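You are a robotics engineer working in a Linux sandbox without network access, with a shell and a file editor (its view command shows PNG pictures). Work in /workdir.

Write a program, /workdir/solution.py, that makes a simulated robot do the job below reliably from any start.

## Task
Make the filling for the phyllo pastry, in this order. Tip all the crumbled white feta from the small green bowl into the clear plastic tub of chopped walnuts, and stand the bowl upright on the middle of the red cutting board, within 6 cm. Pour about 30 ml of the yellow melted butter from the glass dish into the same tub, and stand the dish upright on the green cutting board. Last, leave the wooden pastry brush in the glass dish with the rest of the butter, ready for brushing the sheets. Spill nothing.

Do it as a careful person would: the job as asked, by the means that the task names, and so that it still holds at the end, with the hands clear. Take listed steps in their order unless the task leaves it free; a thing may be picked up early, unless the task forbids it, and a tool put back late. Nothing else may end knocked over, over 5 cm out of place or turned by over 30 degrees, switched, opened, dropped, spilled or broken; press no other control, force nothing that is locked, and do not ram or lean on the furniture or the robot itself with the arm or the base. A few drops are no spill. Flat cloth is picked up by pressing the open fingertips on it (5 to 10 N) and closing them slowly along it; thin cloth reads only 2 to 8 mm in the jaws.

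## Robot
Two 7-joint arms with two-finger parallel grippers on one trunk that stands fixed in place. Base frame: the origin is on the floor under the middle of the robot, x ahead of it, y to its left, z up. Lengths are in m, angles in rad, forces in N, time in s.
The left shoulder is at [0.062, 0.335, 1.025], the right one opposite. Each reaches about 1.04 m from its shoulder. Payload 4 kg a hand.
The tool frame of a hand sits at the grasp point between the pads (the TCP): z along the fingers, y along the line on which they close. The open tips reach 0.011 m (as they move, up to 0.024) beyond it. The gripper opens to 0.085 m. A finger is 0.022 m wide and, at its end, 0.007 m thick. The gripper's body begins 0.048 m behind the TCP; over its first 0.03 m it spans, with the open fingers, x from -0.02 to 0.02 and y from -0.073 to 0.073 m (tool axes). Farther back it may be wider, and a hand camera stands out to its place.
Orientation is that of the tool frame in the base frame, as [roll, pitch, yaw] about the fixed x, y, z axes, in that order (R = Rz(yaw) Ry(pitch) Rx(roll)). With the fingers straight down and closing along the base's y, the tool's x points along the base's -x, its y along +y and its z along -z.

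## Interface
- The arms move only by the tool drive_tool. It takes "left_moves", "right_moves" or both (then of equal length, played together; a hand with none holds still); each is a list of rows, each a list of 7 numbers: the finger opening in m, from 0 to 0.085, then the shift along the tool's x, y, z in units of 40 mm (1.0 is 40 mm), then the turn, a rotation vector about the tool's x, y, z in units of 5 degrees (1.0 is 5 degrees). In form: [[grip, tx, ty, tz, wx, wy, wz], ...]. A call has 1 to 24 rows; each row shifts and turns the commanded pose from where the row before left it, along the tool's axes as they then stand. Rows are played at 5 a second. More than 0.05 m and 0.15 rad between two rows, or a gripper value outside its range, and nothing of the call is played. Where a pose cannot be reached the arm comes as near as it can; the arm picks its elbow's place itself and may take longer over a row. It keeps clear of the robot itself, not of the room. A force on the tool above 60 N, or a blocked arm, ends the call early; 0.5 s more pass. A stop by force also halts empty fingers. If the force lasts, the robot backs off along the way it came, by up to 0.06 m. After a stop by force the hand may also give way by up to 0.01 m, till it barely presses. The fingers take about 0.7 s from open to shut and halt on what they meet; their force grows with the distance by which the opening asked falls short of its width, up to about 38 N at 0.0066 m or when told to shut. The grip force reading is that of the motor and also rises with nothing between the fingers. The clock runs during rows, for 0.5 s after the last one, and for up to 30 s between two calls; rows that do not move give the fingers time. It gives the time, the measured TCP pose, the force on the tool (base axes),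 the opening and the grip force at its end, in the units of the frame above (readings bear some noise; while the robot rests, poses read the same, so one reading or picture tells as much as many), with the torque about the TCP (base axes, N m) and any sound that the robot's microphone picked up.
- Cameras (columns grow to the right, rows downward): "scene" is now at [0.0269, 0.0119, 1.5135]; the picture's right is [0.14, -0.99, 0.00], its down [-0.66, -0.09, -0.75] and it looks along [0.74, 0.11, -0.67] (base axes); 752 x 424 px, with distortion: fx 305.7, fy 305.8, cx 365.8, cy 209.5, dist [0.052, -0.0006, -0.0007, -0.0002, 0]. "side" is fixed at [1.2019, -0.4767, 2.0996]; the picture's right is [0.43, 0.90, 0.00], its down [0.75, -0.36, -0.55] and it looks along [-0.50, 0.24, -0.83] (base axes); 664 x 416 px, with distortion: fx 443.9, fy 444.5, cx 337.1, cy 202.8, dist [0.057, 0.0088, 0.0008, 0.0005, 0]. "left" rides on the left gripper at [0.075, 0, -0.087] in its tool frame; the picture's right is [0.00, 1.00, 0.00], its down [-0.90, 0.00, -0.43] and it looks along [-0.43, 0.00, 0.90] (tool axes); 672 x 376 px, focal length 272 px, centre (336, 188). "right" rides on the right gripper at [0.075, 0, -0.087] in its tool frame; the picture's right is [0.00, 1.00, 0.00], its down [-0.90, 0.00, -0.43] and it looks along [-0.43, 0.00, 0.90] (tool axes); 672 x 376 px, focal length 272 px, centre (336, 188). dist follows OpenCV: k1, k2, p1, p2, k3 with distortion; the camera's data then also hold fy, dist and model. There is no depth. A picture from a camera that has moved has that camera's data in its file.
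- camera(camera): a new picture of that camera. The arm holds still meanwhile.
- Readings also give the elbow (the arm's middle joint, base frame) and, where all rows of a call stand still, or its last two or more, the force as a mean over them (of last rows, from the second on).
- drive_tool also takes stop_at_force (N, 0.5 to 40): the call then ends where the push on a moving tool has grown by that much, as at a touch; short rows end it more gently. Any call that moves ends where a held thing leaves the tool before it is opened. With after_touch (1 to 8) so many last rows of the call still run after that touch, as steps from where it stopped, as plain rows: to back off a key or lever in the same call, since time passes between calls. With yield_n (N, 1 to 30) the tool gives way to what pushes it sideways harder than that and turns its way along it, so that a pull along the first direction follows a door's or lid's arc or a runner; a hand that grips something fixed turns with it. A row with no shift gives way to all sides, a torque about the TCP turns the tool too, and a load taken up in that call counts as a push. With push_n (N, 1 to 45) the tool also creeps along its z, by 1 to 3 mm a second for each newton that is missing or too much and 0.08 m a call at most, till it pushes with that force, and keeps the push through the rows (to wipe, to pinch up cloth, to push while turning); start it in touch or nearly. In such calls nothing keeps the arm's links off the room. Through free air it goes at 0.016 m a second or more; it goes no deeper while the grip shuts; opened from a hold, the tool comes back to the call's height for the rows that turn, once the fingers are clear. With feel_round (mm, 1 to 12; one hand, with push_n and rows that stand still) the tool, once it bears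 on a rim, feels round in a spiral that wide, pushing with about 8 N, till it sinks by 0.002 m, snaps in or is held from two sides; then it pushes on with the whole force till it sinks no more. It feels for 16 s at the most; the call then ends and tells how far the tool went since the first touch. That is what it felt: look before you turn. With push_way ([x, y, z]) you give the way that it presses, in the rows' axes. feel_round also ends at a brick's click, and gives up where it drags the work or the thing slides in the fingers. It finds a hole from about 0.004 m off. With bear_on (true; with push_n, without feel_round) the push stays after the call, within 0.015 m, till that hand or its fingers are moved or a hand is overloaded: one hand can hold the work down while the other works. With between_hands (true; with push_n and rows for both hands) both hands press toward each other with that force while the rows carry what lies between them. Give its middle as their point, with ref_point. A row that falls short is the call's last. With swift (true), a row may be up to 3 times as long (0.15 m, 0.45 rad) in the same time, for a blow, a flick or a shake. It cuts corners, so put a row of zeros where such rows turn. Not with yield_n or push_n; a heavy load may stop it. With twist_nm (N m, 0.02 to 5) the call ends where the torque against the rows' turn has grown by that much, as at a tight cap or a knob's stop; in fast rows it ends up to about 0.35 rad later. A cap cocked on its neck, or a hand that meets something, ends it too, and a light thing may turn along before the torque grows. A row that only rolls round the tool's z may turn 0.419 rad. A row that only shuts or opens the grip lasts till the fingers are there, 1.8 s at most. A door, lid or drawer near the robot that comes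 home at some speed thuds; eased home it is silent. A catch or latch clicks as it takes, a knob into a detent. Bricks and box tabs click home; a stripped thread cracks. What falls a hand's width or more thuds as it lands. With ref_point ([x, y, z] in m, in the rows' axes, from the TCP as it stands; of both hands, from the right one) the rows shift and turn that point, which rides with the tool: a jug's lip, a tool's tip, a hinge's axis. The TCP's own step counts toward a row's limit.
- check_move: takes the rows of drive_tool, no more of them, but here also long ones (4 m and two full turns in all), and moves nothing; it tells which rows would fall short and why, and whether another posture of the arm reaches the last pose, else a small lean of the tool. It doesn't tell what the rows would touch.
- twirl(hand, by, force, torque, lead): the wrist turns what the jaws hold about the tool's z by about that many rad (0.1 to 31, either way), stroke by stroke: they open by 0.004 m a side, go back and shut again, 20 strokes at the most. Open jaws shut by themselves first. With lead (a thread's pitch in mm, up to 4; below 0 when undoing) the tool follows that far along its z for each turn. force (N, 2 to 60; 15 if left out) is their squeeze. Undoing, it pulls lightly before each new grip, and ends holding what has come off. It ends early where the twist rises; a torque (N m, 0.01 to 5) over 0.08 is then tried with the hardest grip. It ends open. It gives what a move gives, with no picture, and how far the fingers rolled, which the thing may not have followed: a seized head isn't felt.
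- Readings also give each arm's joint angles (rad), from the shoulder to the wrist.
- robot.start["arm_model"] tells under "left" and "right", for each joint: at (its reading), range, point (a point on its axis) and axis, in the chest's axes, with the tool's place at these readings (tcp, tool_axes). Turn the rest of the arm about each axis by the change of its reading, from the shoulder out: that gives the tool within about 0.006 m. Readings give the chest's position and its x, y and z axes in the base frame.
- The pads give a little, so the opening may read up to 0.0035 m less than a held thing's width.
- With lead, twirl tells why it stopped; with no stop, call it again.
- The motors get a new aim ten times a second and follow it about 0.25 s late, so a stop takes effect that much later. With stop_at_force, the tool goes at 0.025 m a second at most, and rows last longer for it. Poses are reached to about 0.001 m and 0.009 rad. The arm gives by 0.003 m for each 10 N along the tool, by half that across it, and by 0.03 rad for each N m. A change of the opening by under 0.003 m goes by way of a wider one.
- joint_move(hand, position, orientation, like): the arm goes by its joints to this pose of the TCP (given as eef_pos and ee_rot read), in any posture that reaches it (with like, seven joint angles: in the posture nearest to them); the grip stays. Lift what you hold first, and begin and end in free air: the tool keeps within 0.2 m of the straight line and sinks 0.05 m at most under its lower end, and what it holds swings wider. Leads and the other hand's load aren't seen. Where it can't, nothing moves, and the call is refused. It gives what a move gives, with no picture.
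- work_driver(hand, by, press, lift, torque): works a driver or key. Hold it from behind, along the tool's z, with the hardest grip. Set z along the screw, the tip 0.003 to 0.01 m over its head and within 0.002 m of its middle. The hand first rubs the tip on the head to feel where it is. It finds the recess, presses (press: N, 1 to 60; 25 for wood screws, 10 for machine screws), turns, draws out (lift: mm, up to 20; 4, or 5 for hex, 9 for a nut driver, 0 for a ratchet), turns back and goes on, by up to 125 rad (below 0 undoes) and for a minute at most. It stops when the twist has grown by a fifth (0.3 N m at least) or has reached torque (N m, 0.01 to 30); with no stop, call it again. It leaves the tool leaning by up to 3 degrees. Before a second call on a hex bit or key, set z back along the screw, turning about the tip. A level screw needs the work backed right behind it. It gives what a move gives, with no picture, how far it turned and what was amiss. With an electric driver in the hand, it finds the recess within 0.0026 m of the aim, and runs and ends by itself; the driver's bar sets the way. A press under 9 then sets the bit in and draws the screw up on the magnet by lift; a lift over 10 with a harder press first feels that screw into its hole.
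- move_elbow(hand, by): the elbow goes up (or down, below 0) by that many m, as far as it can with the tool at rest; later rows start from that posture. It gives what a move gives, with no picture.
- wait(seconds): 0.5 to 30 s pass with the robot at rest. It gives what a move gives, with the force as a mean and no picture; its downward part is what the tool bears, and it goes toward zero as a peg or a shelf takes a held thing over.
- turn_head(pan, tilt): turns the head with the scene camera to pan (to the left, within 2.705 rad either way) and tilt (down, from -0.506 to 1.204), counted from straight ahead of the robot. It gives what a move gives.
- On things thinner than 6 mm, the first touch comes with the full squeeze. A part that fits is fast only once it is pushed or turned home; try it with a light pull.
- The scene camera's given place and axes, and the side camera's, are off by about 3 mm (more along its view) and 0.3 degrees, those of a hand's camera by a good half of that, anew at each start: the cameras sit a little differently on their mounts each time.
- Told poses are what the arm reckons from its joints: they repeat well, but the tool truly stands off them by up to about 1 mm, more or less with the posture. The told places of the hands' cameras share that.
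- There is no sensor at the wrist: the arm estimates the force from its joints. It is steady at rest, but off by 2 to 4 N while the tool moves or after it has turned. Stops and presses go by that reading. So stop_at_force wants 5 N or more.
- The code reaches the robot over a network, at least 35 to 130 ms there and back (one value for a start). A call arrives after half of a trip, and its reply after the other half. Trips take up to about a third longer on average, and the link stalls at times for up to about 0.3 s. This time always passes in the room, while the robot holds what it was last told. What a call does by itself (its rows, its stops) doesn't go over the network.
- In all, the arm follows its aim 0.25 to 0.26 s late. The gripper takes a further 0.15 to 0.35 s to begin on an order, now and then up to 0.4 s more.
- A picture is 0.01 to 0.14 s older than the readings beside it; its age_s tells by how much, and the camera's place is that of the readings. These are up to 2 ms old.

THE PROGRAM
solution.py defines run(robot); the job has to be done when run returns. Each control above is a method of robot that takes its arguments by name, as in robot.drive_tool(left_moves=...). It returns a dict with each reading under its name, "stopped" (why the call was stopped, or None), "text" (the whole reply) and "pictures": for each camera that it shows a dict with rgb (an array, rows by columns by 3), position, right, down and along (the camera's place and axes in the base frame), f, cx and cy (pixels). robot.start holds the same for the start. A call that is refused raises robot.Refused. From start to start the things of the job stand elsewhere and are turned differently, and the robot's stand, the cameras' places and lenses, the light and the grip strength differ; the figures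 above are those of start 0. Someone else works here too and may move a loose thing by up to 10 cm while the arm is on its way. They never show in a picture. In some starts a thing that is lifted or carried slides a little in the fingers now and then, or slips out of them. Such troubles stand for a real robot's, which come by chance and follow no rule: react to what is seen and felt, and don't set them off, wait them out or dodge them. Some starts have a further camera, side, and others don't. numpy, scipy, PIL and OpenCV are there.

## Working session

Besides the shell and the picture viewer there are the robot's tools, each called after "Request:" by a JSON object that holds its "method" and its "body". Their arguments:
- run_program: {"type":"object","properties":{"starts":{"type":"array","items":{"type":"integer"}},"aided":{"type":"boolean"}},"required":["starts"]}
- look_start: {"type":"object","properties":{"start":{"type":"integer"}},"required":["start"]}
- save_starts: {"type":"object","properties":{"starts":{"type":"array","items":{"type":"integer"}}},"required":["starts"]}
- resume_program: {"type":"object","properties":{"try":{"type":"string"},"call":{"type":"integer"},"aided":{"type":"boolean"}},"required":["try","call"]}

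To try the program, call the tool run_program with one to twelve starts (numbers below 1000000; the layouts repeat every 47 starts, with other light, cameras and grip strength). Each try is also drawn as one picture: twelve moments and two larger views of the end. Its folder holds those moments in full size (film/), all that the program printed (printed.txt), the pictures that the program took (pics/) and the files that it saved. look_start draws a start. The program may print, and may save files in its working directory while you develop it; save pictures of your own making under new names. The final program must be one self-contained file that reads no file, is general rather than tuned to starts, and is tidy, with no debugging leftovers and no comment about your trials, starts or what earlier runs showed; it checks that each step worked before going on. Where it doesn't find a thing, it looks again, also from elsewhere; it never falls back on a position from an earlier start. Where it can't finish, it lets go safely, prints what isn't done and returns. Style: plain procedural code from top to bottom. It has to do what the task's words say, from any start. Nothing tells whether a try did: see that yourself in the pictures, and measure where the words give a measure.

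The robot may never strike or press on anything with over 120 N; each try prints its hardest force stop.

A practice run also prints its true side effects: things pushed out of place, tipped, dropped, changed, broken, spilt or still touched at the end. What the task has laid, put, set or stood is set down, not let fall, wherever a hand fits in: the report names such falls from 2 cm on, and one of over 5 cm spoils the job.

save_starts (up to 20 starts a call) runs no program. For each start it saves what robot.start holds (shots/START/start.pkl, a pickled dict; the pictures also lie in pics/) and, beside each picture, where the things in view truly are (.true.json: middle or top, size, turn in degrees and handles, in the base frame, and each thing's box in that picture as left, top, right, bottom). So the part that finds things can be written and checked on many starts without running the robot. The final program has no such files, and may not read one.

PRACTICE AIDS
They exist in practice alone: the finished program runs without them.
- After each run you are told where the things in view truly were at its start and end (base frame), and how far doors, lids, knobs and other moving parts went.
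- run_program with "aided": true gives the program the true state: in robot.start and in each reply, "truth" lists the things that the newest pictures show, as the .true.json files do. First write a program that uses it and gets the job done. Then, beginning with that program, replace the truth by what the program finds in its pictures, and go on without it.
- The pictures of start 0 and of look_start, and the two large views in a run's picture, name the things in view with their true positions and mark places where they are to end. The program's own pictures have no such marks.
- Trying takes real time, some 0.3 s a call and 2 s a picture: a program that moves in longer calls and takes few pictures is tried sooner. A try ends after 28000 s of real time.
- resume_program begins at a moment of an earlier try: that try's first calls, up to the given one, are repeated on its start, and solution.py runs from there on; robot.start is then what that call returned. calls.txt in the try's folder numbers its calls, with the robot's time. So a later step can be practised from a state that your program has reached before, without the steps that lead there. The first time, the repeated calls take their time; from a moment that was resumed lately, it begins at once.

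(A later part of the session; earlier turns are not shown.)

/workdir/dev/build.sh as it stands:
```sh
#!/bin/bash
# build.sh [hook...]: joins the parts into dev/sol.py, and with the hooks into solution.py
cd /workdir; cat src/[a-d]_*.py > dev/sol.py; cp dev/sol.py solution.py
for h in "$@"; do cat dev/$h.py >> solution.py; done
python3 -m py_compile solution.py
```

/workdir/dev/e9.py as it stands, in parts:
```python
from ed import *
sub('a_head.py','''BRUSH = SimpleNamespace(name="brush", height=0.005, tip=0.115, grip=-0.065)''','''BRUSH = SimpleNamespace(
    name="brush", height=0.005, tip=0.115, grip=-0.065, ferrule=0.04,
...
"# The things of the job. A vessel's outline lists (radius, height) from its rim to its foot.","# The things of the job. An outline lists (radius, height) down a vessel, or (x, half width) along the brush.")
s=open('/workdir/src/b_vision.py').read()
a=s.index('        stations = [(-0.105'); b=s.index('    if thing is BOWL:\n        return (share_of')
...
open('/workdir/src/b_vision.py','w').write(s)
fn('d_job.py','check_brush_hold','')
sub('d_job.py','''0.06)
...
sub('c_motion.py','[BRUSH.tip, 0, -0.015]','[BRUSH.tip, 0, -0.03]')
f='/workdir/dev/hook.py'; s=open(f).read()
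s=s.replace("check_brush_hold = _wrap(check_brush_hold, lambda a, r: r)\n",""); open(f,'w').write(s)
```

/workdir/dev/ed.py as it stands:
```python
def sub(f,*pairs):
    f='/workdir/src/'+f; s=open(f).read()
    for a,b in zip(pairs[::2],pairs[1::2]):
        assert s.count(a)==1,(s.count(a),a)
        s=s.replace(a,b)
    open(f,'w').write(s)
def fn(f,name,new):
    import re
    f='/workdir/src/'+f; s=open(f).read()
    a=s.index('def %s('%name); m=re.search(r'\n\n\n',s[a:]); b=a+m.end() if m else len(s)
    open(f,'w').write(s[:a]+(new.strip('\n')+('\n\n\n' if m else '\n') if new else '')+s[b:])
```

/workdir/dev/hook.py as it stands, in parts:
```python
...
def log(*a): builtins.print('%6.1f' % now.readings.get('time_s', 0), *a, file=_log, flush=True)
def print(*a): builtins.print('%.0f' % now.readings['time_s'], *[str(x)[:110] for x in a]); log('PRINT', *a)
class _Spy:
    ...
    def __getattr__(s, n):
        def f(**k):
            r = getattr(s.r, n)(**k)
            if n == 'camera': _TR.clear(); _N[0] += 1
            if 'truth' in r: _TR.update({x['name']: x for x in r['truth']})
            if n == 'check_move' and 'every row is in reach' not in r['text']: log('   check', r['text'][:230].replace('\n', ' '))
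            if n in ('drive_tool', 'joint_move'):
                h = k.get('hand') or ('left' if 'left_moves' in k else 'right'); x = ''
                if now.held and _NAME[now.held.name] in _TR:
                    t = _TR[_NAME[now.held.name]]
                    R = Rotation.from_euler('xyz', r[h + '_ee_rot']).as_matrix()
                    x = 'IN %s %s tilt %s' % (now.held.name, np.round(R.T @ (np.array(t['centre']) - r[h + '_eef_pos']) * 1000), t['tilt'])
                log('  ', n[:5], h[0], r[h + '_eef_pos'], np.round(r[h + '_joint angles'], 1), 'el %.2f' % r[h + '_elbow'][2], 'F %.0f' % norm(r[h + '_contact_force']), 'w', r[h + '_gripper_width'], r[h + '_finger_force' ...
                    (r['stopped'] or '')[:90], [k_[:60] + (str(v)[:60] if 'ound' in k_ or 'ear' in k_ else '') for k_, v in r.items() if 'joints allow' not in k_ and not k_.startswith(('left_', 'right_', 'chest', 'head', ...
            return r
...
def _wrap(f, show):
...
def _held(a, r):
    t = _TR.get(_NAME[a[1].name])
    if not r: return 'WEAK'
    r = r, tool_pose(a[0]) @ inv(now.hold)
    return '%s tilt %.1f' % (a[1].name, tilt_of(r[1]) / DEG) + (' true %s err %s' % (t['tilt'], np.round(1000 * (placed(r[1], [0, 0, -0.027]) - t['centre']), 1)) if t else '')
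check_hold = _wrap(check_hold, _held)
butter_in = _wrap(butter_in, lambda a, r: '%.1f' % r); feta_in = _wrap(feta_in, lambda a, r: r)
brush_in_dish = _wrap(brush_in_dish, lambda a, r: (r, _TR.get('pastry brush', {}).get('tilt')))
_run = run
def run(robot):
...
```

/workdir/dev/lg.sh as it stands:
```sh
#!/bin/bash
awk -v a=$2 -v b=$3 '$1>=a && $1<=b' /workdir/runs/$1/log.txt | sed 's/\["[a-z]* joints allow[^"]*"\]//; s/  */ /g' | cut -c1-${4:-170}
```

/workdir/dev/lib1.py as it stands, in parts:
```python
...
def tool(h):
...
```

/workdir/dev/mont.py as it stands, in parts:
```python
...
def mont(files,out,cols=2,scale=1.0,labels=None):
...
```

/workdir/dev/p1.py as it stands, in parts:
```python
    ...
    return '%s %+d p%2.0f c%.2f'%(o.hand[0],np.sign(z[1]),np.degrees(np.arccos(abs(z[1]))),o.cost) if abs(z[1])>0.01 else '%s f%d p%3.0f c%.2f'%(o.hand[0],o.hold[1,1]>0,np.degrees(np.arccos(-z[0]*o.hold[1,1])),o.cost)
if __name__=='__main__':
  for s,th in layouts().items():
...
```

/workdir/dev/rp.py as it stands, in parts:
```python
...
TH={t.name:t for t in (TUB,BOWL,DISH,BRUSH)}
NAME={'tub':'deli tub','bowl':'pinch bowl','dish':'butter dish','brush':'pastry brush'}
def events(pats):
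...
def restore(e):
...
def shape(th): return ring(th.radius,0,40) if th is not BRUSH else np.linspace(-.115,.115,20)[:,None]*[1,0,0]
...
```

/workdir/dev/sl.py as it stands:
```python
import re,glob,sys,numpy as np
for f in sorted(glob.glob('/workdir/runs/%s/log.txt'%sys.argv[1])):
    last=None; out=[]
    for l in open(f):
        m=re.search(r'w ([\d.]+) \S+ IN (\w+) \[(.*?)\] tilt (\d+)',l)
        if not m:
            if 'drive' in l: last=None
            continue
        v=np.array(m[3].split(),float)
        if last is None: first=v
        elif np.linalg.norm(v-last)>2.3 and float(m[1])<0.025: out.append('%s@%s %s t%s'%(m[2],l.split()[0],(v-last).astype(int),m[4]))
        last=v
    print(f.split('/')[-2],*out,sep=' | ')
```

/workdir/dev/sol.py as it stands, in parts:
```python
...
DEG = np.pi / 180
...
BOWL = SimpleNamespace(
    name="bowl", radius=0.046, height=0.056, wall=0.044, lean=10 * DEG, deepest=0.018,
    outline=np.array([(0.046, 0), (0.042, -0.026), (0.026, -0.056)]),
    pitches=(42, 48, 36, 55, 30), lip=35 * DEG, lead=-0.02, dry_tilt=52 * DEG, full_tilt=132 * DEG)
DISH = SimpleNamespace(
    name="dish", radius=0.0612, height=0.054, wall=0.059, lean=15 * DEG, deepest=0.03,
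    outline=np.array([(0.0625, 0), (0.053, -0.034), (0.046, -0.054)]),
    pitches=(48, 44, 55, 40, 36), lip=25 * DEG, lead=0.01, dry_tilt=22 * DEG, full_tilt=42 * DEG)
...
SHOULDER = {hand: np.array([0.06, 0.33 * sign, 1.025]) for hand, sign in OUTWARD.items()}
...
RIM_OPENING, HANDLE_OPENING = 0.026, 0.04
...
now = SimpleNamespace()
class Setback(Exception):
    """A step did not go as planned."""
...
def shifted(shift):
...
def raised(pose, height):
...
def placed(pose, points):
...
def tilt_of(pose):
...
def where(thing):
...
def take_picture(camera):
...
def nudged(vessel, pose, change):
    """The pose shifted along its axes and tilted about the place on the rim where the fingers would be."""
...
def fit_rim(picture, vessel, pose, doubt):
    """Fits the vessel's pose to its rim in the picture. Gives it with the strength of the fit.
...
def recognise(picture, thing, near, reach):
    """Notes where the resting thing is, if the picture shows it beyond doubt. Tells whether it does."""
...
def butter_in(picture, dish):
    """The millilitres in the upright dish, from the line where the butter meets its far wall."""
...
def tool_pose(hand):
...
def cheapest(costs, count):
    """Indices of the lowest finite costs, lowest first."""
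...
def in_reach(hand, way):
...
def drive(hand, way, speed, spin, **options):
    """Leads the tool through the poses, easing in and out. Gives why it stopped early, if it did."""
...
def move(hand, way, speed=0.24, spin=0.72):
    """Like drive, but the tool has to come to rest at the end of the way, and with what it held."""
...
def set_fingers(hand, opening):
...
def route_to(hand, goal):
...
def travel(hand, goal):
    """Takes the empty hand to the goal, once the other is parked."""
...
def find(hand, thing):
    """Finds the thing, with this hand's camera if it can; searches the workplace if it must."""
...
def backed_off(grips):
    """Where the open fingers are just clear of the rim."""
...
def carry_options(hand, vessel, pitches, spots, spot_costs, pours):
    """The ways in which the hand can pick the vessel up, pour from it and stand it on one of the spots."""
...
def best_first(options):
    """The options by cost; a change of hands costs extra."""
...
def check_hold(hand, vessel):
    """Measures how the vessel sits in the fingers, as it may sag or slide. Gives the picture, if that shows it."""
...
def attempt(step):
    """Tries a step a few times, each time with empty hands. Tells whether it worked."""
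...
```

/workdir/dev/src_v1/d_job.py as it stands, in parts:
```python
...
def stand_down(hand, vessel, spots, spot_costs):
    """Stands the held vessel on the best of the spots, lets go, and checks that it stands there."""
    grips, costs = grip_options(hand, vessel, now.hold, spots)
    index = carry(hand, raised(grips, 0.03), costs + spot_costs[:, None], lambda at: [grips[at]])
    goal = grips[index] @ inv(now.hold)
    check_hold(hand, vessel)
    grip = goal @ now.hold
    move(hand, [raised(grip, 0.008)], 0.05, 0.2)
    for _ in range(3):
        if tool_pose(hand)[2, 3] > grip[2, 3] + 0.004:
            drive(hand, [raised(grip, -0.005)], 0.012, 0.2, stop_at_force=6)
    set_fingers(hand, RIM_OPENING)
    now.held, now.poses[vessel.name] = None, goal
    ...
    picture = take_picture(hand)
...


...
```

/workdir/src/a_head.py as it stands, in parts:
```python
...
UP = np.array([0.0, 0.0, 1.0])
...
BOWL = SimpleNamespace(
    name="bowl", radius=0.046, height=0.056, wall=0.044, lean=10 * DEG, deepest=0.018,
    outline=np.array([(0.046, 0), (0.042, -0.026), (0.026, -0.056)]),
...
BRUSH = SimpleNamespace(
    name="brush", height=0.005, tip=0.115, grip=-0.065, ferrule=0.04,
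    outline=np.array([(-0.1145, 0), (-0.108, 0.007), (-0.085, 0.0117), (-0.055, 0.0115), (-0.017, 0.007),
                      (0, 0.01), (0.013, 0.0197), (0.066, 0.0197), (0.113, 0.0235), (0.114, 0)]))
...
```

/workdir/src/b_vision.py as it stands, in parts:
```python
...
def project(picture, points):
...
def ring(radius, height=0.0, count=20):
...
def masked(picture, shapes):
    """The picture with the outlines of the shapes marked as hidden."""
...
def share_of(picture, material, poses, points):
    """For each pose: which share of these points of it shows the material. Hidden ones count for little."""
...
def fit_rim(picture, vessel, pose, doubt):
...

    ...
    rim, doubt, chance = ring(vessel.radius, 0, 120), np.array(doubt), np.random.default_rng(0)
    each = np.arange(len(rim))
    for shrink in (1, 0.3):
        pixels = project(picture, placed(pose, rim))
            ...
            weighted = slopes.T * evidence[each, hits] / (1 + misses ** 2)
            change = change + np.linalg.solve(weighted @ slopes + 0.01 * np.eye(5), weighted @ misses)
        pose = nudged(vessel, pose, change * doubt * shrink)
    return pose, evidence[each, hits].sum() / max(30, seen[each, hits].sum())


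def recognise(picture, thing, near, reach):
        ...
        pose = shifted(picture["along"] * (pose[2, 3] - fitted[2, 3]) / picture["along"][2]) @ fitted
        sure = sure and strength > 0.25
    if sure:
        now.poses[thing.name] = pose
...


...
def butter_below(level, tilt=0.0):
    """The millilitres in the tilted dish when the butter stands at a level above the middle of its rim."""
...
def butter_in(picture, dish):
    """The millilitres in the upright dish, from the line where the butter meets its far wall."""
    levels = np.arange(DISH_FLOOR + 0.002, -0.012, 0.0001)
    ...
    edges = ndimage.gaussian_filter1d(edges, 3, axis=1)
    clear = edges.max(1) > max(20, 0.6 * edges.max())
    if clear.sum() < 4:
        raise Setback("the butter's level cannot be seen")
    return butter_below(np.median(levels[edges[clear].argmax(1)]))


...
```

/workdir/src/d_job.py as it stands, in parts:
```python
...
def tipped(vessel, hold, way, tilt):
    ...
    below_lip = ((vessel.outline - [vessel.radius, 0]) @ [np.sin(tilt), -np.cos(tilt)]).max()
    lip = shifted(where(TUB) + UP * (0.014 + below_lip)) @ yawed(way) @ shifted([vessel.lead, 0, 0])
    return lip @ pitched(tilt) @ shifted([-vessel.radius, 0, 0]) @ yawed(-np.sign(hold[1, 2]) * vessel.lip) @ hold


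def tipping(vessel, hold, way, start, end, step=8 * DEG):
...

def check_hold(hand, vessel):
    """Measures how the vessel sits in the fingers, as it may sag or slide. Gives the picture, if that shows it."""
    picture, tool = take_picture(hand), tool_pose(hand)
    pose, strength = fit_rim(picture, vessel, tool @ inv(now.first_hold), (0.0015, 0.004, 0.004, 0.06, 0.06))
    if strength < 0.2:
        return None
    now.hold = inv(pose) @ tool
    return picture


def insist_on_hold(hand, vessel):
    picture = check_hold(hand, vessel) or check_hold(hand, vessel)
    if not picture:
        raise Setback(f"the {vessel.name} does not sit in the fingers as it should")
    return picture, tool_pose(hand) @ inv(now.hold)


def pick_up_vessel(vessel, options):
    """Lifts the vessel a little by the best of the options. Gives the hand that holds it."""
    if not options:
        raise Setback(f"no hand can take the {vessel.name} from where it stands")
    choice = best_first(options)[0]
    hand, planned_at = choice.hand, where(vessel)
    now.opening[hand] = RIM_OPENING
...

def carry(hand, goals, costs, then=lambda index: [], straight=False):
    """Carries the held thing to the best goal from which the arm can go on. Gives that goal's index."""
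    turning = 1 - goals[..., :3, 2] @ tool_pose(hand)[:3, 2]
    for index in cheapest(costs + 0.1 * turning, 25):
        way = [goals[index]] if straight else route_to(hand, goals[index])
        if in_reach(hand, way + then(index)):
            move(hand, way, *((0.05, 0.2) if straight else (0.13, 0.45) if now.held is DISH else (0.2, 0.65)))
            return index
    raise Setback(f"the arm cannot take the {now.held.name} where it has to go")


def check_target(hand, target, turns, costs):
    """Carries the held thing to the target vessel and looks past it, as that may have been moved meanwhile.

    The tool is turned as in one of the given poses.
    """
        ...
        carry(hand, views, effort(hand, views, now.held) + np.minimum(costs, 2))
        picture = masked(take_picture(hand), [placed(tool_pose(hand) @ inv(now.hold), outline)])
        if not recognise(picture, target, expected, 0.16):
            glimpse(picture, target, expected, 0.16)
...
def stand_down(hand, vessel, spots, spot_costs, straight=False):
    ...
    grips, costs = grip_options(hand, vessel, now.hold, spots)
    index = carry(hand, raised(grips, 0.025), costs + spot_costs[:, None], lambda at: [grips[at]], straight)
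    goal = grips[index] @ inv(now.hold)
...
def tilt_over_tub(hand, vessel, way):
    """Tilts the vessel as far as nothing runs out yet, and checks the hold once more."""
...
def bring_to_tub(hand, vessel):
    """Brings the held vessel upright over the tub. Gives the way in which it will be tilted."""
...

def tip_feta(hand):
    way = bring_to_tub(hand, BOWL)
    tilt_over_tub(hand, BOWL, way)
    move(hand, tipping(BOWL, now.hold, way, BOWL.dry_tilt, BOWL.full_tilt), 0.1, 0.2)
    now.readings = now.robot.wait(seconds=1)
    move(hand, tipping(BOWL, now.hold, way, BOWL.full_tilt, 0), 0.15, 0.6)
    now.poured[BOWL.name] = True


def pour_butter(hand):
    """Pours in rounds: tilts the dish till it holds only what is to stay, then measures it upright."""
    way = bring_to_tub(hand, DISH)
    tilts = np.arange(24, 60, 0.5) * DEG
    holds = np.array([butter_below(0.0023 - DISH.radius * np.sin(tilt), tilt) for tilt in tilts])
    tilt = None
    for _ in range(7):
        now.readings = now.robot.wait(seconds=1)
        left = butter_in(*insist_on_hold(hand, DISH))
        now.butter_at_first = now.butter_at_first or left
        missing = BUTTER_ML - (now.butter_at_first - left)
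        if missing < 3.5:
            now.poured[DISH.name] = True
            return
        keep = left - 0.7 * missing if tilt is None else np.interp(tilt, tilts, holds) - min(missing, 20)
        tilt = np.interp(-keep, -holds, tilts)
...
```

```bash
cd /workdir/dev; python3 sl.py '018*'; for s in 6 7 0; do grep 'IN bowl' ../runs/018_start$s/log.txt | sed 's/drive.* w / /; s/IN bowl//; s/tilt.*//' | tr -s ' ' | awk 'NR%4==1' | tr '\n' ';'; echo; done
```

```text
018_start0 | brush@32.8 [-1  1  2] t2 | bowl@68.8 [-1  0  6] t0 | bowl@75.4 [3 0 5] t48 | bowl@105.9 [1 0 3] t49 | bowl@110.3 [2 1 2] t81 | bowl@115.5 [ 2  1 -1] t120 | bowl@188.9 [-3 -1  4] t11 | bowl@192.4 [ 1  5 -7] t21
018_start6 | brush@30.2 [-1  0  5] t3 | brush@35.3 [ 0  1 -3] t0 | bowl@86.4 [ 2 -1  1] t3 | bowl@91.6 [1 0 4] t5 | bowl@97.5 [2 0 4] t5 | bowl@134.2 [ 1 -1  2] t86 | bowl@156.9 [2 0 2] t12 | bowl@169.6 [ 2 -1  1] t117 | bowl@185.3 [ 4 -4 -4] t16
018_start7 | bowl@57.0 [2 2 0] t130 | bowl@63.2 [-1 -3 -2] t2 | bowl@78.0 [-1  1  2] t50 | bowl@87.4 [1 2 1] t131 | bowl@93.9 [ 0 -4 -3] t1 | bowl@113.0 [-1  1  2] t89 | bowl@124.6 [ 0 -3 -3] t2 | bowl@155.1 [ 0 -3 -2] t2
 58.1 0.008 27.2 [-21. -36. 27.] ; 70.7 0.008 26.7 [-21. -35. 27.] ; 91.6 0.0076 26.7 [-20. -36. 33.] ; 104.5 0.0068 27.0 [-19. -35. 36.] ; 124.3 0.0068 26.8 [-18. -37. 37.] ; 139.3 0.0065 26.3 [-17. -37. 39.] ; 156.9 0.0057 26.0 [-13. -37. 42.] ; 176.3 0.0057 25.2 [-11. -37. 44.] ; 190.6 0.0061 25.8 [ -9. -40. 41.] ;
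 35.9 0.0087 24.6 [-21. 34. 27.] ; 47.7 0.0087 24.6 [-24. 34. 28.] ; 68.4 0.0087 24.5 [-22. 34. 26.] ; 82.3 0.0087 24.5 [-24. 35. 28.] ; 102.8 0.0087 24.7 [-22. 34. 26.] ; 118.1 0.0087 25.0 [-23. 37. 29.] ; 136.8 0.0087 24.3 [-23. 34. 26.] ; 155.1 0.0087 24.8 [-23. 34. 27.] ; 168.0 0.026 0.0 [-25. 34. 27.] ;
 63.5 0.0084 38.0 [-20. 36. 28.] ; 75.4 0.0068 37.7 [-18. 38. 39.] ; 96.8 0.0068 37.1 [-18. 38. 40.] ; 110.3 0.006 36.4 [-14. 39. 45.] ; 131.0 0.0056 35.7 [-13. 40. 46.] ; 146.3 0.0056 35.6 [-13. 40. 45.] ; 164.9 0.0052 36.1 [-13. 39. 46.] ; 183.6 0.0052 35.7 [-13. 39. 46.] ; 198.2 0.0048 35.3 [-16. 42. 44.] ;
```

```bash
cd /workdir/dev; cat > x3.py <<'EOF'

def _job(robot):
    vars(now).update(robot=robot, readings=robot.start, poses={}, out=set(), opening=dict.fromkeys(SHOULDER, 0.085),
        held=None, hold=None, first_hold=None, holder=None, poured={BOWL.name: False, DISH.name: False}, butter_at_first=None)
    attempt(find_boards); hand = 'left'; find(hand, DISH)
    for pitch, out in ((48, 0), (48, 10), (48, 15), (48, 20), (40, 10), (40, 15), (40, 20), (36, 10), (36, 15), (55, 15), (55, 20)):
        os = carry_options(hand, DISH, (pitch,), where(DISH)[None], np.zeros(1), False)
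        if not os: log('EXP none', pitch); continue
        o = best_first(os)[0]; S = shifted([0, 0, -out / 1000]); grip = o.grip @ S
        now.opening[hand] = RIM_OPENING; travel(hand, backed_off(o.grip)); move(hand, [grip], 0.07); set_fingers(hand, 0.0)
        now.held, now.hold, now.first_hold = DISH, o.hold @ S, o.hold
        log('EXP', pitch, out)
        try:
            up = raised(grip, 0.018); move(hand, [up], 0.03); robot.wait(seconds=1); check_hold(hand, DISH)
            for k in range(2):
                move(hand, [shifted([-0.06, 0, 0.006]) @ up], 0.13); move(hand, [up], 0.13)
            robot.wait(seconds=1); check_hold(hand, DISH); drive(hand, [grip], 0.03, 0.2)
        except Setback as e: log('EXP', e)
        now.held = None; set_fingers(hand, RIM_OPENING); move(hand, [backed_off(o.grip)], 0.08)
        if not recognise(take_picture(hand), DISH, where(DISH), 0.1): find(hand, DISH)
def run(robot): _job(_Spy(robot))
EOF
./build.sh hook x3
```

```text
(no output)
```

Request:
{"method": "run_program", "body": {"starts": [7], "aided": true}}

```text
start 7: the program ran to its end; ended at 255 s after 169 calls; force stops 0; side effects: none; picture: runs/019_start7/film.png
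truly, at the start (base frame, m): pinch bowl middle [0.898, -0.244, 0.968], turned 100.0 degrees; deli tub middle [0.46, 0.128, 0.982], turned 71.0 degrees; red cutting board top [0.574, -0.239, 0.952], turned 82.0 degrees; butter dish middle [0.92, -0.046, 0.968], turned -33.0 degrees; green cutting board top [0.703, 0.415, 0.956], turned 90.0 degrees; pastry brush middle [0.636, -0.137, 0.957], turned -49.0 degrees; rear right hob knob middle [0.629, 0.183, 0.956], turned to 0.0 degrees (shut 0.0, open 240.0)
truly, at the end (base frame, m): pinch bowl middle [0.898, -0.244, 0.968], turned 100.0 degrees; deli tub middle [0.46, 0.128, 0.982], turned 71.0 degrees; red cutting board top [0.574, -0.239, 0.952], turned 82.0 degrees; butter dish middle [0.897, -0.037, 0.968], turned -60.0 degrees; green cutting board top [0.703, 0.415, 0.956], turned 90.0 degrees; pastry brush middle [0.636, -0.137, 0.957], turned -49.0 degrees; front left hob knob middle [0.845, 0.183, 0.956], turned to 0.0 degrees (shut 0.0, open 240.0); front right hob knob middle [0.924, 0.182, 0.956], turned to 0.0 degrees (shut 0.0, open 240.0); rear left hob knob middle [0.714, 0.184, 0.956], turned to 0.0 degrees (shut 0.0, open 240.0); cutting board middle [0.574, -0.219, 0.946], turned 82.0 degrees; rear right hob knob middle [0.629, 0.183, 0.956], turned to 0.0 degrees (shut 0.0, open 240.0); serving spoon middle [0.688, -0.534, 0.95], turned -17.0 degrees
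truly, parts that move: rear right hob knob turns from 0 (shut) to 240 (open) degrees: 0 at the start, 0 to 0 on the way, 0 at the end; rear left hob knob turns from 0 (shut) to 240 (open) degrees: 0 at the start, 0 to 0 on the way, 0 at the end; front left hob knob turns from 0 (shut) to 240 (open) degrees: 0 at the start, 0 to 0 on the way, 0 at the end; front right hob knob turns from 0 (shut) to 240 (open) degrees: 0 at the start, 0 to 0 on the way, 0 at the end
```

```bash
cd /workdir/dev; grep 'IN dish\|EXP' ../runs/019_start7/log.txt | sed 's/.*drive.* w \([0-9.]*\) [0-9.]*/\1/; s/IN dish//; s/tilt /t/; s/.*EXP/\nEXP/' | tr -s ' ' | tr '\n' ' ' | sed 's/EXP/\n/g' | cut -c1-200; echo; for s in ../runs/017*; do grep 'IN dish' $s/log.txt | sed 's/.* w //' | tail -6 | head -1; done
```

```text
 
 48 0 0.0084 [-19. -49. 31.] t1  0.0084 [-19. -48. 31.] t1  0.0084 [-20. -49. 31.] t1  0.0084 [-19. -48. 31.] t1  0.0084 [-19. -48. 31.] t1  0.0084 [-19. -48. 30.] t1   
 48 10 0.0072 [-26. -45. 42.] t7  0.0072 [-26. -45. 42.] t7  0.0072 [-25. -45. 42.] t7  0.0072 [-26. -45. 42.] t7  0.0072 [-26. -45. 42.] t7  0.0076 [-25. -48. 40.] t3   
 none 48  
 none 48  
 40 10 0.008 [-29. 46. 34.] t6  0.008 [-29. 46. 35.] t5  0.008 [-29. 46. 35.] t5  0.008 [-29. 46. 35.] t5  0.008 [-29. 45. 35.] t5  0.0084 [-27. 47. 34.] t2   
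 40 15 0.0068 [-32. 45. 38.] t7  0.0068 [-33. 45. 39.] t6  0.0068 [-33. 45. 38.] t6  0.0068 [-32. 45. 38.] t6  0.0068 [-33. 45. 38.] t6  0.0072 [-31. 46. 38.] t3   
 40 20 0.0051 [-36. 43. 43.] t8  0.0051 [-36. 43. 43.] t9  0.0051 [-36. 43. 44.] t9  0.0051 [-36. 43. 43.] t9  0.0051 [-36. 43. 43.] t9  0.0061 [-30. 49. 40.] t0   
 36 10 0.008 [-33. 44. 30.] t7  0.008 [-33. 44. 31.] t7  0.008 [-33. 45. 30.] t6  0.008 [-32. 44. 31.] t6  0.0076 [-32. 45. 31.] t6  0.0084 [-29. 48. 29.] t2   
 36 15 0.0076 [-33. 46. 35.] t7  0.0076 [-34. 45. 35.] t6  0.0076 [-33. 45. 35.] t6  0.0076 [-33. 45. 35.] t6  0.0076 [-34. 46. 34.] t6  0.008 [-31. 47. 33.] t2   
 55 15 0.0051 [-22. -46. 50.] t7  0.0051 [-22. -45. 50.] t6  0.0051 [-23. -45. 50.] t7  0.0051 [-22. -45. 50.] t7  0.0051 [-22. -45. 50.] t6  0.0051 [-21. -48. 48.] t2   
 55 20 0.0047 [-27. -42. 56.] t10  0.0047 [-27. -41. 57.] t12  0.0047 [-27. -41. 57.] t11  0.0047 [-27. -41. 57.] t12  0.0047 [-27. -42. 58.] t11  0.0055 [-21. -48. 52.] t1  

0.0088 37.9 IN dish [-26.  46.  31.] tilt 35  
0.0084 24.7 IN dish [-23. -45.  28.] tilt 35  
0.0088 30.8 IN dish [-24. -47.  28.] tilt 36  
0.0089 21.7 IN dish [-20.  47.  31.] tilt 35  
0.0088 41.1 IN dish [-20.  47.  32.] tilt 36  
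0.0072 40.2 IN dish [-18.  48.  34.] tilt 35  
0.0072 26.4 IN dish [-22.  46.  37.] tilt 35  
0.0087 24.6 IN dish [-20. -47.  31.] tilt 36  
0.0082 43.6 IN dish [-23. -46.  31.] tilt 1  
```

```bash
cd /workdir/dev; cat > r5.py <<'EOF'
from rp import *
import collections,time
def cache(pats):
    out=[]
    for e in events(pats):
        if e['f']=='check_hold' and NAME[e['args'][1]] in e['truth']:
            if e.get('first_hold') is None:
                if not out or out[-1]['run']!=e['run'] or out[-1]['args'][1]!=e['args'][1]: nominal=e['hold']
                e['first_hold']=nominal
            out.append(e)
    return out
def evaluate(E,name,fit,show=False):
    v=TH[name]; R=collections.defaultdict(list); t0=time.time()
    for e in E:
        if e['args'][1]!=name: continue
        p=restore(e); t=e['truth'][NAME[name]]; tool=tool_pose(e['cam'])
        T,s=fit(p,v,tool,e['first_hold'])
        try: V=butter_in(p,T) if t['tilt']<12 and v is DISH else 0
        except Setback: V=-1
        err=1000*(placed(T,[0,0,-0.026 if v is DISH else -0.028])-t['centre'])@np.column_stack([p['right'],p['down'],p['along']])
        R[e['run'],e['cam']].append([*err,tilt_of(T)/DEG-t['tilt'],s,V,t['tilt'],e['n']+1])
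    D=np.vstack([np.array(r)[:,:4]-np.median(r,0)[:4] for r in R.values()]); A=np.vstack(list(R.values()))
    print(name,len(A),'abs rms',np.sqrt((A[:,:4]**2).mean(0)),'max',abs(A[:,:4]).max(0),'| rel rms',np.sqrt((D**2).mean(0)),'max',abs(D).max(0),'s',(100*np.percentile(A[:,4],[0,10,50])).round(),'%.2fs'%((time.time()-t0)/len(A)))
    if show:
        for k,r in R.items(): print(k[0][1:].replace('_start','s'),' '.join(('%d:%.0f(%+.1f)'%(x[7],x[5],x[3]) if x[5] else '[%+.1f]'%x[3]) for x in r))
    return R
def single(p,v,tool,H): return fit_rim(p,v,tool@inv(H),(0.0015,0.004,0.004,0.06,0.06))
def multi(p,v,tool,H):
    f=[fit_rim(p,v,nudged(v,tool@shifted([0,0,s])@inv(H),[0,0,0,0,0.03+7*s]),(0.0015,0.004,0.004,0.06,0.06)) for s in (0,0.007,0.014,0.021)]
    return f[int(np.argmax([x[1]-0.01*i for i,x in enumerate(f)]))]
if __name__=='__main__':
    E=cache(sys.argv[1:])
    for n in('bowl','dish'):
        evaluate(E,n,single); evaluate(E,n,multi,n=='dish')
EOF
python3 r5.py '014*' '017*' '018*' '019*'
```

```text
bowl 81 abs rms [1.6 2.8 6.2 3.6] max [ 5.4 11.9 24.8 14.7] | rel rms [1.3 1.6 4.6 3.3] max [ 4.3  5.7 18.3 16.6] s [34. 60. 68.] 0.08s
bowl 81 abs rms [1.8 1.9 3.4 2.7] max [ 7.3  7.9 11.6 15.4] | rel rms [1.3 1.1 2.7 2.4] max [ 5.3  5.7 12.  15.4] s [43. 63. 69.] 0.20s
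dish 115 abs rms [2.1 1.4 6.  1.8] max [ 7.9  4.9 29.   9.3] | rel rms [1.8 0.9 4.1 1.7] max [10.6  4.3 21.6 11.8] s [17. 36. 59.] 0.12s
dish 115 abs rms [1.8 1.1 2.8 1. ] max [4.4 4.3 8.6 3.2] | rel rms [1.4 0.6 1.6 0.7] max [6.6 3.6 5.6 2.5] s [27. 40. 60.] 0.28s
14s0 16:125(+0.0)
14s1 17:-1(-0.6) 18:122(-0.4) [-0.1] 20:103(-0.3) [-0.6] 22:87(+0.0) 23:81(-0.8)
14s10 17:134(+0.9) 18:124(+0.0) [+0.0] 20:104(+0.5) [+0.1] 22:93(-0.8) 23:91(-0.2)
14s15 17:158(-0.1) 18:141(+0.9) [+0.6] 20:122(+1.0) [+0.4] 22:114(+0.8) [-0.0] 24:111(+0.9) 25:-1(+1.5)
14s20 16:105(+1.1) 17:113(+0.8) [-0.2] 19:87(+0.6) 20:71(-0.1)
14s8 17:134(+1.1) 18:141(+0.1) [-0.2] 20:114(+0.2) 21:103(+0.1)
17s0 24:121(-0.1) 26:120(+0.3) [-0.8] 28:97(-0.9) [-0.2] 30:92(+0.3) 31:115(-0.9)
17s11 15:104(-0.1) 17:117(-0.3) [-0.3] 19:90(+1.0) 20:80(+0.8)
17s2 20:122(-0.9) 22:121(+0.0) [-0.1] 24:99(+1.0) [-0.1] 26:86(+0.7) 27:98(+0.4)
17s3 20:109(+1.0) 22:122(-0.8) [+0.5] 24:103(+0.4) [-0.0] 26:94(+0.5) 27:81(+0.5)
17s34 20:122(+0.0) 21:124(+1.0) 25:118(+2.6) 27:122(+0.1) [+0.9] 29:107(+0.5) [-0.4] 31:90(-0.1) 32:85(+0.1)
17s4 22:111(+2.6) 24:121(-0.2) [+0.9] 26:108(+1.1) [+0.4] 28:93(+0.9) 29:104(-0.0)
17s6 20:115(+0.7) 22:122(+0.3) [+1.4] 24:107(+0.8) [+1.4] 26:94(+0.3) 27:88(+0.2)
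17s7 15:121(+1.0) 17:126(-0.8) [+0.2] 19:113(+1.2) [-0.3] 21:95(+1.3) 22:85(+0.2)
17s9 20:118(+0.8) 22:120(-1.0) [-0.1] 24:103(+1.0) [-0.5] 26:82(-0.3) 27:76(-0.2)
19s7 4:130(+1.5) 5:127(+1.8) 7:124(+2.3) 8:124(+2.4) 10:119(+0.5) 11:118(+0.6) 13:117(+1.3) 14:117(+0.6) 16:109(+3.2) 17:111(+3.0) 19:116(+2.5) 20:113(+1.9) 22:109(+2.7) 23:112(+2.6) 25:126(+1.4) 26:125(+1.9) 28:132(+0.2) [+1.1]
```

```bash
cd /workdir/dev; cat > e10.py <<'EOF'
from ed import *
sub('b_vision.py','''    each = np.arange(len(rim))
''','''    each, so_far = np.arange(len(rim)), np.zeros(5)
''','''            change = change + np.linalg.solve(weighted @ slopes + 0.01 * np.eye(5), weighted @ misses)
        pose = nudged(vessel, pose, change * doubt * shrink)
''','''            change = change + np.linalg.solve(weighted @ slopes + LAM * shrink ** 2 * np.eye(5),
                                              weighted @ misses - LAM * shrink * (so_far + shrink * change))
        pose, so_far = nudged(vessel, pose, change * doubt * shrink), change
''')
EOF
python3 e10.py; ./build.sh; cat > t9.py <<'EOF'
from r5 import *
E=cache(['014*','017*','018*','019*'])
for lam in (0.3,1,3):
    sol.LAM=lam; evaluate(E,sys.argv[1],multi,lam==1 and sys.argv[1]=='dish')
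EOF
OMP_NUM_THREADS=1 python3 t9.py bowl > o1.txt & OMP_NUM_THREADS=1 python3 t9.py dish; wait; cat o1.txt
```

```text
dish 115 abs rms [1.8 1.1 2.8 1. ] max [5.2 4.3 8.5 3.2] | rel rms [1.5 0.6 1.6 0.6] max [6.8 3.6 6.2 2.4] s [27. 39. 60.] 0.25s
dish 115 abs rms [1.9 1.1 2.8 1. ] max [5.1 4.2 8.  3.2] | rel rms [1.6 0.6 1.4 0.6] max [7.1 3.5 4.9 2.4] s [27. 40. 60.] 0.28s
14s0 16:125(+0.0)
14s1 17:-1(-0.5) 18:122(-0.2) [-0.1] 20:102(-0.4) [-0.7] 22:89(+0.4) 23:83(-0.4)
14s10 17:134(+1.1) 18:125(-0.1) [-0.1] 20:104(+0.6) [+0.3] 22:94(-0.9) 23:91(-0.2)
14s15 17:159(-0.7) 18:141(+0.9) [+0.4] 20:123(+1.5) [+0.3] 22:114(+0.8) [-0.6] 24:111(+0.9) 25:-1(+1.3)
14s20 16:123(-1.1) 17:114(+0.6) [+0.0] 19:87(+0.5) 20:72(-0.1)
14s8 17:133(+1.2) 18:141(+0.0) [-0.1] 20:114(+0.2) 21:103(+0.3)
17s0 24:121(-0.3) 26:120(+0.3) [-1.0] 28:96(-0.7) [-0.1] 30:92(+0.4) 31:114(-0.9)
17s11 15:104(-0.3) 17:117(-0.4) [-0.3] 19:90(+0.9) 20:80(+0.4)
17s2 20:120(-0.2) 22:121(+0.0) [-0.1] 24:99(+0.8) [+0.0] 26:86(+0.5) 27:98(+0.3)
17s3 20:110(+0.8) 22:122(-0.6) [+0.4] 24:103(+0.9) [-0.5] 26:94(+0.5) 27:81(+0.6)
17s34 20:122(+0.1) 21:122(+0.8) 25:118(+2.5) 27:123(-0.1) [+0.6] 29:107(+0.1) [-0.4] 31:90(-0.6) 32:86(+0.3)
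17s4 22:112(+1.2) 24:122(-0.2) [+0.7] 26:108(+0.8) [+0.3] 28:94(+0.7) 29:104(+0.4)
17s6 20:115(+0.6) 22:121(+0.2) [+1.1] 24:107(+0.4) [+1.1] 26:94(-0.1) 27:88(+0.5)
17s7 15:122(+1.0) 17:126(-0.8) [+0.4] 19:114(+1.2) [-0.2] 21:96(+1.3) 22:84(+0.2)
17s9 20:118(+0.8) 22:120(-0.9) [-0.1] 24:103(+0.9) [-0.4] 26:82(-0.4) 27:73(+0.3)
19s7 4:130(+1.7) 5:128(+1.9) 7:124(+1.6) 8:125(+2.3) 10:118(+1.0) 11:118(+1.4) 13:114(+2.3) 14:115(+1.8) 16:113(+2.9) 17:115(+3.1) 19:116(+2.1) 20:114(+1.9) 22:111(+3.2) 23:113(+2.8) 25:125(+1.9) 26:123(+2.4) 28:138(+1.0) [+1.0]
dish 115 abs rms [1.9 1.1 2.6 1. ] max [5.  4.  8.  3.2] | rel rms [1.5 0.6 1.3 0.6] max [7.  3.3 5.8 2.2] s [26. 39. 59.] 0.26s
bowl 81 abs rms [1.5 2.  3.5 3.1] max [ 3.5  8.2 12.4 15.9] | rel rms [1.  1.3 2.6 3. ] max [ 3.1  5.9 11.6 17.1] s [42. 63. 69.] 0.23s
bowl 81 abs rms [1.5 2.2 3.4 3.2] max [ 3.9  8.3 10.3 14.7] | rel rms [1.  1.2 2.2 3.2] max [ 3.5  5.2  8.1 16.8] s [40. 62. 69.] 0.24s
bowl 81 abs rms [1.6 2.6 4.3 3.4] max [ 4.6 11.1 17.1 14.1] | rel rms [1.  1.4 2.7 3.3] max [ 3.   5.4  9.2 15.2] s [38. 59. 69.] 0.23s
```

```bash
cd /workdir/dev; cat > e11.py <<'EOF'
from ed import *
sub('b_vision.py','''    each, so_far = np.arange(len(rim)), np.zeros(5)
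''','''    each = np.arange(len(rim))
''','''            change = change + np.linalg.solve(weighted @ slopes + LAM * shrink ** 2 * np.eye(5),
                                              weighted @ misses - LAM * shrink * (so_far + shrink * change))
        pose, so_far = nudged(vessel, pose, change * doubt * shrink), change
''','''            change = change + np.linalg.solve(weighted @ slopes + 0.01 * np.eye(5), weighted @ misses)
        pose = nudged(vessel, pose, change * doubt * shrink)
''','''    clear = edges.max(1) > max(20, 0.6 * edges.max())
    if clear.sum() < 4:
        raise Setback("the butter's level cannot be seen")
    return butter_below(np.median(levels[edges[clear].argmax(1)]))
''','''    clear = edges.max(1) > max(12, 0.7 * np.percentile(edges.max(1), 88))
    return butter_below(np.median(levels[edges[clear].argmax(1)])) if clear.sum() > 3 else None
''','meets its far wall."""','meets its far wall, or None."""')
EOF
python3 e11.py; ./build.sh; sed -i 's/V=butter_in(p,T) if/V=(butter_in(p,T) or -1) if/' r5.py; python3 - <<'EOF'
from r5 import *
E=cache(['014*','017*']); evaluate(E,'dish',multi,True)
ims=[];lab=[]
for e in E:
    if e['id'] in ('17s7:17','17s7:18','17s9:22','17s9:23','17s3:22','17s3:25'): ims.append(e['file']); lab.append(e['id'])
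mont(ims,'m1.png',3,0.75,lab)
EOF
```

```text
dish 97 abs rms [1.5 1.2 2.7 0.7] max [3.9 4.3 8.6 2.6] | rel rms [0.8 0.6 1.4 0.6] max [2.4 3.6 5.1 2.5] s [27. 40. 62.] 0.26s
14s0 16:124(+0.0)
14s1 17:142(-0.6) 18:122(-0.4) [-0.1] 20:103(-0.3) [-0.6] 22:88(+0.0) 23:70(-0.8)
14s10 17:134(+0.9) 18:125(+0.0) [+0.0] 20:104(+0.5) [+0.1] 22:93(-0.8) 23:91(-0.2)
14s15 17:159(-0.1) 18:141(+0.9) [+0.6] 20:122(+1.0) [+0.4] 22:114(+0.8) [-0.0] 24:111(+0.9) 25:-1(+1.5)
14s20 16:105(+1.1) 17:114(+0.8) [-0.2] 19:87(+0.6) 20:71(-0.1)
14s8 17:134(+1.1) 18:141(+0.1) [-0.2] 20:114(+0.2) 21:104(+0.1)
17s0 24:122(-0.1) 26:120(+0.3) [-0.8] 28:97(-0.9) [-0.2] 30:92(+0.3) 31:115(-0.9)
17s11 15:105(-0.1) 17:116(-0.3) [-0.3] 19:90(+1.0) 20:80(+0.8)
17s2 20:122(-0.9) 22:121(+0.0) [-0.1] 24:99(+1.0) [-0.1] 26:86(+0.7) 27:99(+0.4)
17s3 20:109(+1.0) 22:122(-0.8) [+0.5] 24:104(+0.4) [-0.0] 26:95(+0.5) 27:81(+0.5)
17s34 20:122(+0.0) 21:124(+1.0) 25:118(+2.6) 27:123(+0.1) [+0.9] 29:107(+0.5) [-0.4] 31:89(-0.1) 32:85(+0.1)
17s4 22:111(+2.6) 24:122(-0.2) [+0.9] 26:108(+1.1) [+0.4] 28:93(+0.9) 29:104(-0.0)
17s6 20:116(+0.7) 22:122(+0.3) [+1.4] 24:107(+0.8) [+1.4] 26:94(+0.3) 27:88(+0.2)
17s7 15:121(+1.0) 17:126(-0.8) [+0.2] 19:113(+1.2) [-0.3] 21:97(+1.3) 22:84(+0.2)
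17s9 20:118(+0.8) 22:120(-1.0) [-0.1] 24:103(+1.0) [-0.5] 26:82(-0.3) 27:76(-0.2)
```

View /workdir/dev/m1.png

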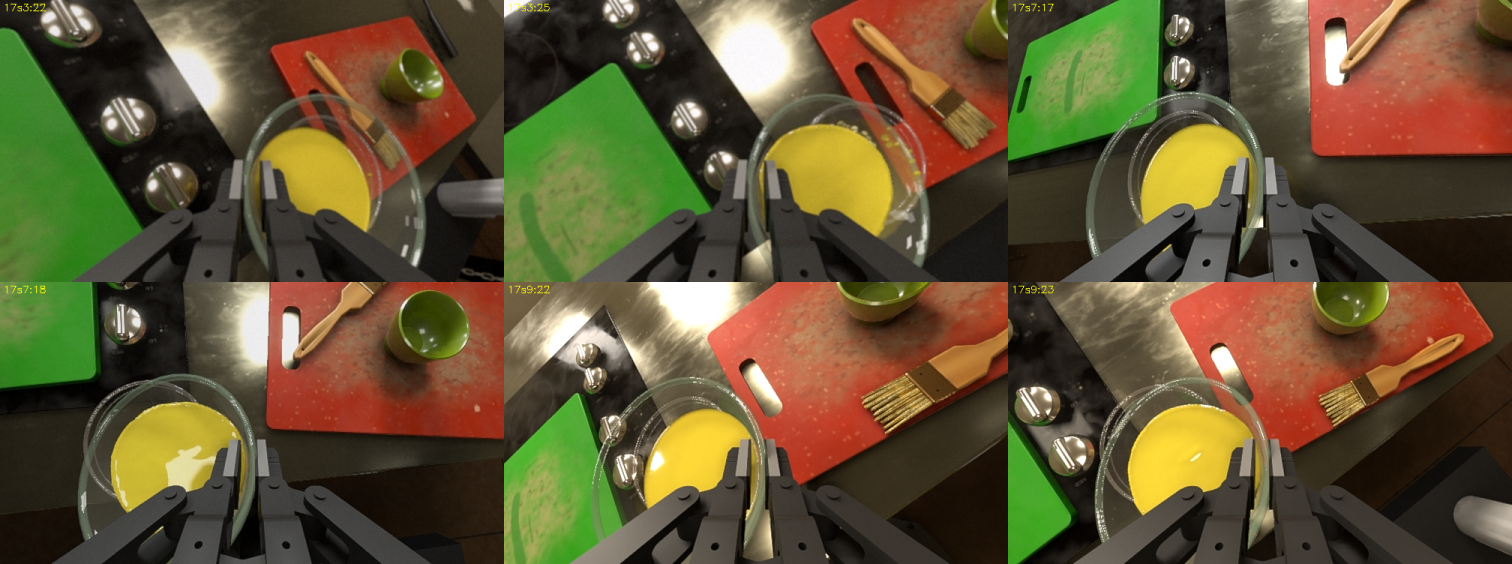

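```bash
cd /workdir/dev; cat > e12.py <<'EOF'
from ed import *
fn('d_job.py','check_hold','''
def check_hold(hand, vessel):
    """Measures how the vessel sits in the fingers, as it may sag or slide. Gives the picture and if it shows that."""
    picture, tool = take_picture(hand), tool_pose(hand)
    slides = np.arange(0, 0.022, 0.007)
    guesses = [nudged(vessel, tool @ shifted(UP * slide) @ inv(now.first_hold), [0, 0, 0, 0, 0.03 + 7 * slide])
               for slide in slides]
    poses, strengths = zip(*(fit_rim(picture, vessel, guess, (0.0015, 0.004, 0.004, 0.06, 0.06)) for guess in guesses))
    seen = max(strengths) > 0.22
    if seen:
        now.hold = inv(poses[np.argmax(strengths - 1.5 * slides)]) @ tool
    return picture, seen
''')
fn('d_job.py','insist_on_hold','''
def insist_on_hold(hand, vessel):
    """Checks that the vessel sits deep enough in the fingers to pour from it."""
    for _ in range(2):
        seen, wall = check_hold(hand, vessel)[1], [-vessel.radius, 0, 0]
        if seen and placed(inv(now.hold), wall)[2] - placed(inv(now.first_hold), wall)[2] < 0.016:
            return
    raise Setback(f"the {vessel.name} does not sit in the fingers as it should")
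''')
fn('d_job.py','best_first','''
def best_of(options):
    """The cheapest option. A change of hands costs extra, and so does a hold like one that led to a dead end."""
    def cost(option):
        dead_ends = sum(hand == option.hand and hold[:3, 2] @ option.hold[:3, 2] > 0.9 for hand, hold in now.dead_ends)
        return option.cost + 0.7 * (option.hand not in now.out) + 3 * dead_ends
    return min(options, key=cost)
''')
fn('d_job.py','carry','''
def carry(hand, goals, costs, then=lambda index: [], straight=False):
    """Carries the held thing to the best goal from which the arm can go on. Gives that goal's index."""
    turning = 1 - goals[..., :3, 2] @ tool_pose(hand)[:3, 2]
    for elbow in (0, 0.3, -0.1):
        if elbow:
            now.readings = now.robot.move_elbow(hand=hand, by=elbow)
        for index in cheapest(costs + 0.1 * turning, 20):
            way = [goals[index]] if straight else route_to(hand, goals[index])
            if in_reach(hand, way + then(index)):
                move(hand, way, *((0.05, 0.2) if straight else (0.13, 0.45) if now.held is DISH else (0.2, 0.65)))
                return index
    now.dead_ends.append((hand, now.first_hold))
    raise Setback(f"the arm cannot take the {now.held.name} where it has to go")
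''')
fn('d_job.py','tip_feta','''
def tip_feta(hand):
    way = bring_to_tub(hand, BOWL)
    tilt_over_tub(hand, BOWL, way)
    move(hand, tipping(BOWL, now.hold, way, BOWL.dry_tilt, BOWL.full_tilt), 0.1, 0.2)
    now.readings = now.robot.wait(seconds=1)
    now.poured[BOWL.name] = True
    move(hand, raised(np.array(tipping(BOWL, now.hold, way, BOWL.full_tilt, 0)), 0.015), 0.15, 0.6)


def measure_butter(hand):
    """The millilitres in the held dish, once they have come to rest."""
    amounts = []
    for _ in range(7):
        now.readings = now.robot.wait(seconds=0.5 if amounts else 1)
        picture, seen = check_hold(hand, DISH)
        amount = butter_in(picture, tool_pose(hand) @ inv(now.hold))
        if seen and amount:
            amounts.append(amount)
        if len(amounts) == 3 or len(amounts) == 2 and np.ptp(amounts) < 2:
            return np.median(amounts)
    now.dead_ends.append((hand, now.first_hold))
    raise Setback("the butter's level cannot be seen")
''')
sub('d_job.py','''        now.readings = now.robot.wait(seconds=1)
        left = butter_in(*insist_on_hold(hand, DISH))
''','''        left = measure_butter(hand)
''','left - 0.7 * missing','left - 0.8 * missing','UP * (0.014 + below_lip)','UP * (0.02 + below_lip)',
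'''        picture = masked(take_picture(hand), [placed(tool_pose(hand) @ inv(now.hold), outline)])
''','''        picture = take_picture(hand) if now.held is BRUSH else check_hold(hand, now.held)[0]
        picture = masked(picture, [placed(tool_pose(hand) @ inv(now.hold), outline)])
''','''    choice = best_first(options)[0]
    hand, planned_at''','''    choice = best_of(options)
    hand, planned_at''','''    choice = best_first(options)[0]
    hand, hold''','''    choice = best_of(options)
    hand, hold''','first_hold=None, holder=None,','first_hold=None, holder=None, dead_ends=[],',
'raised(grips, 0.025), costs','raised(grips, 0.03), costs')
sub('a_head.py','deepest=0.018','deepest=0.025')
sub('b_vision.py','''        sure = sure and strength > 0.25
''','''        middle = project(picture, pose[:3, 3])
        sure = sure and strength > 0.25 and min(*middle, *(picture["open"].shape[::-1] - middle)) > 0
''')
f='/workdir/dev/hook.py'; s=open(f).read()
s=s.replace("    if not r: return 'WEAK'","    if not r[1]: return 'WEAK'").replace("'%.1f' % r)","'%.1f' % (r or -1))").replace("if n in ('drive_tool', 'joint_move')","if n in ('drive_tool', 'joint_move', 'move_elbow')")
s=s.replace("_run = run","measure_butter = _wrap(measure_butter, lambda a, r: '%.1f' % r)\n_run = run")
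open(f,'w').write(s)
EOF
python3 e12.py; sed -i 's/best_first(\([a-z]*\))\[0\]/best_of(\1)/g' p1.py; ./build.sh hook; python3 - <<'EOF'
from rp import *
floor = np.vstack([ring(0.006, -0.045, 8), ring(0.012, -0.045)])
o={0:[],1:[]}
for e in events(['014*','017*','018*']):
    if e['f']=='recognise' and e['thing']=='bowl' and e['reach']!=0.2:
        p=restore(e)
        if recognise(p,BOWL,e['near'],e['reach']) and norm(p['position']-where(BOWL))<0.215: o[int(e['poured']['bowl'])].append(100*share_of(p,'crumbs',now.poses['bowl'][None],floor)[0])
print(np.sort(o[0]).round(),np.sort(o[1]).round())
EOF
```

```text
[0. 0. 0. 0. 0. 0. 0. 0. 0. 0. 0. 0. 0. 0. 0. 0. 0. 0. 0. 0. 0. 0. 0. 0. 0. 0. 0.] [0. 0. 0. 0. 0. 0. 0. 0. 0. 0. 0. 0. 0. 0. 0. 0. 0. 0.]
```

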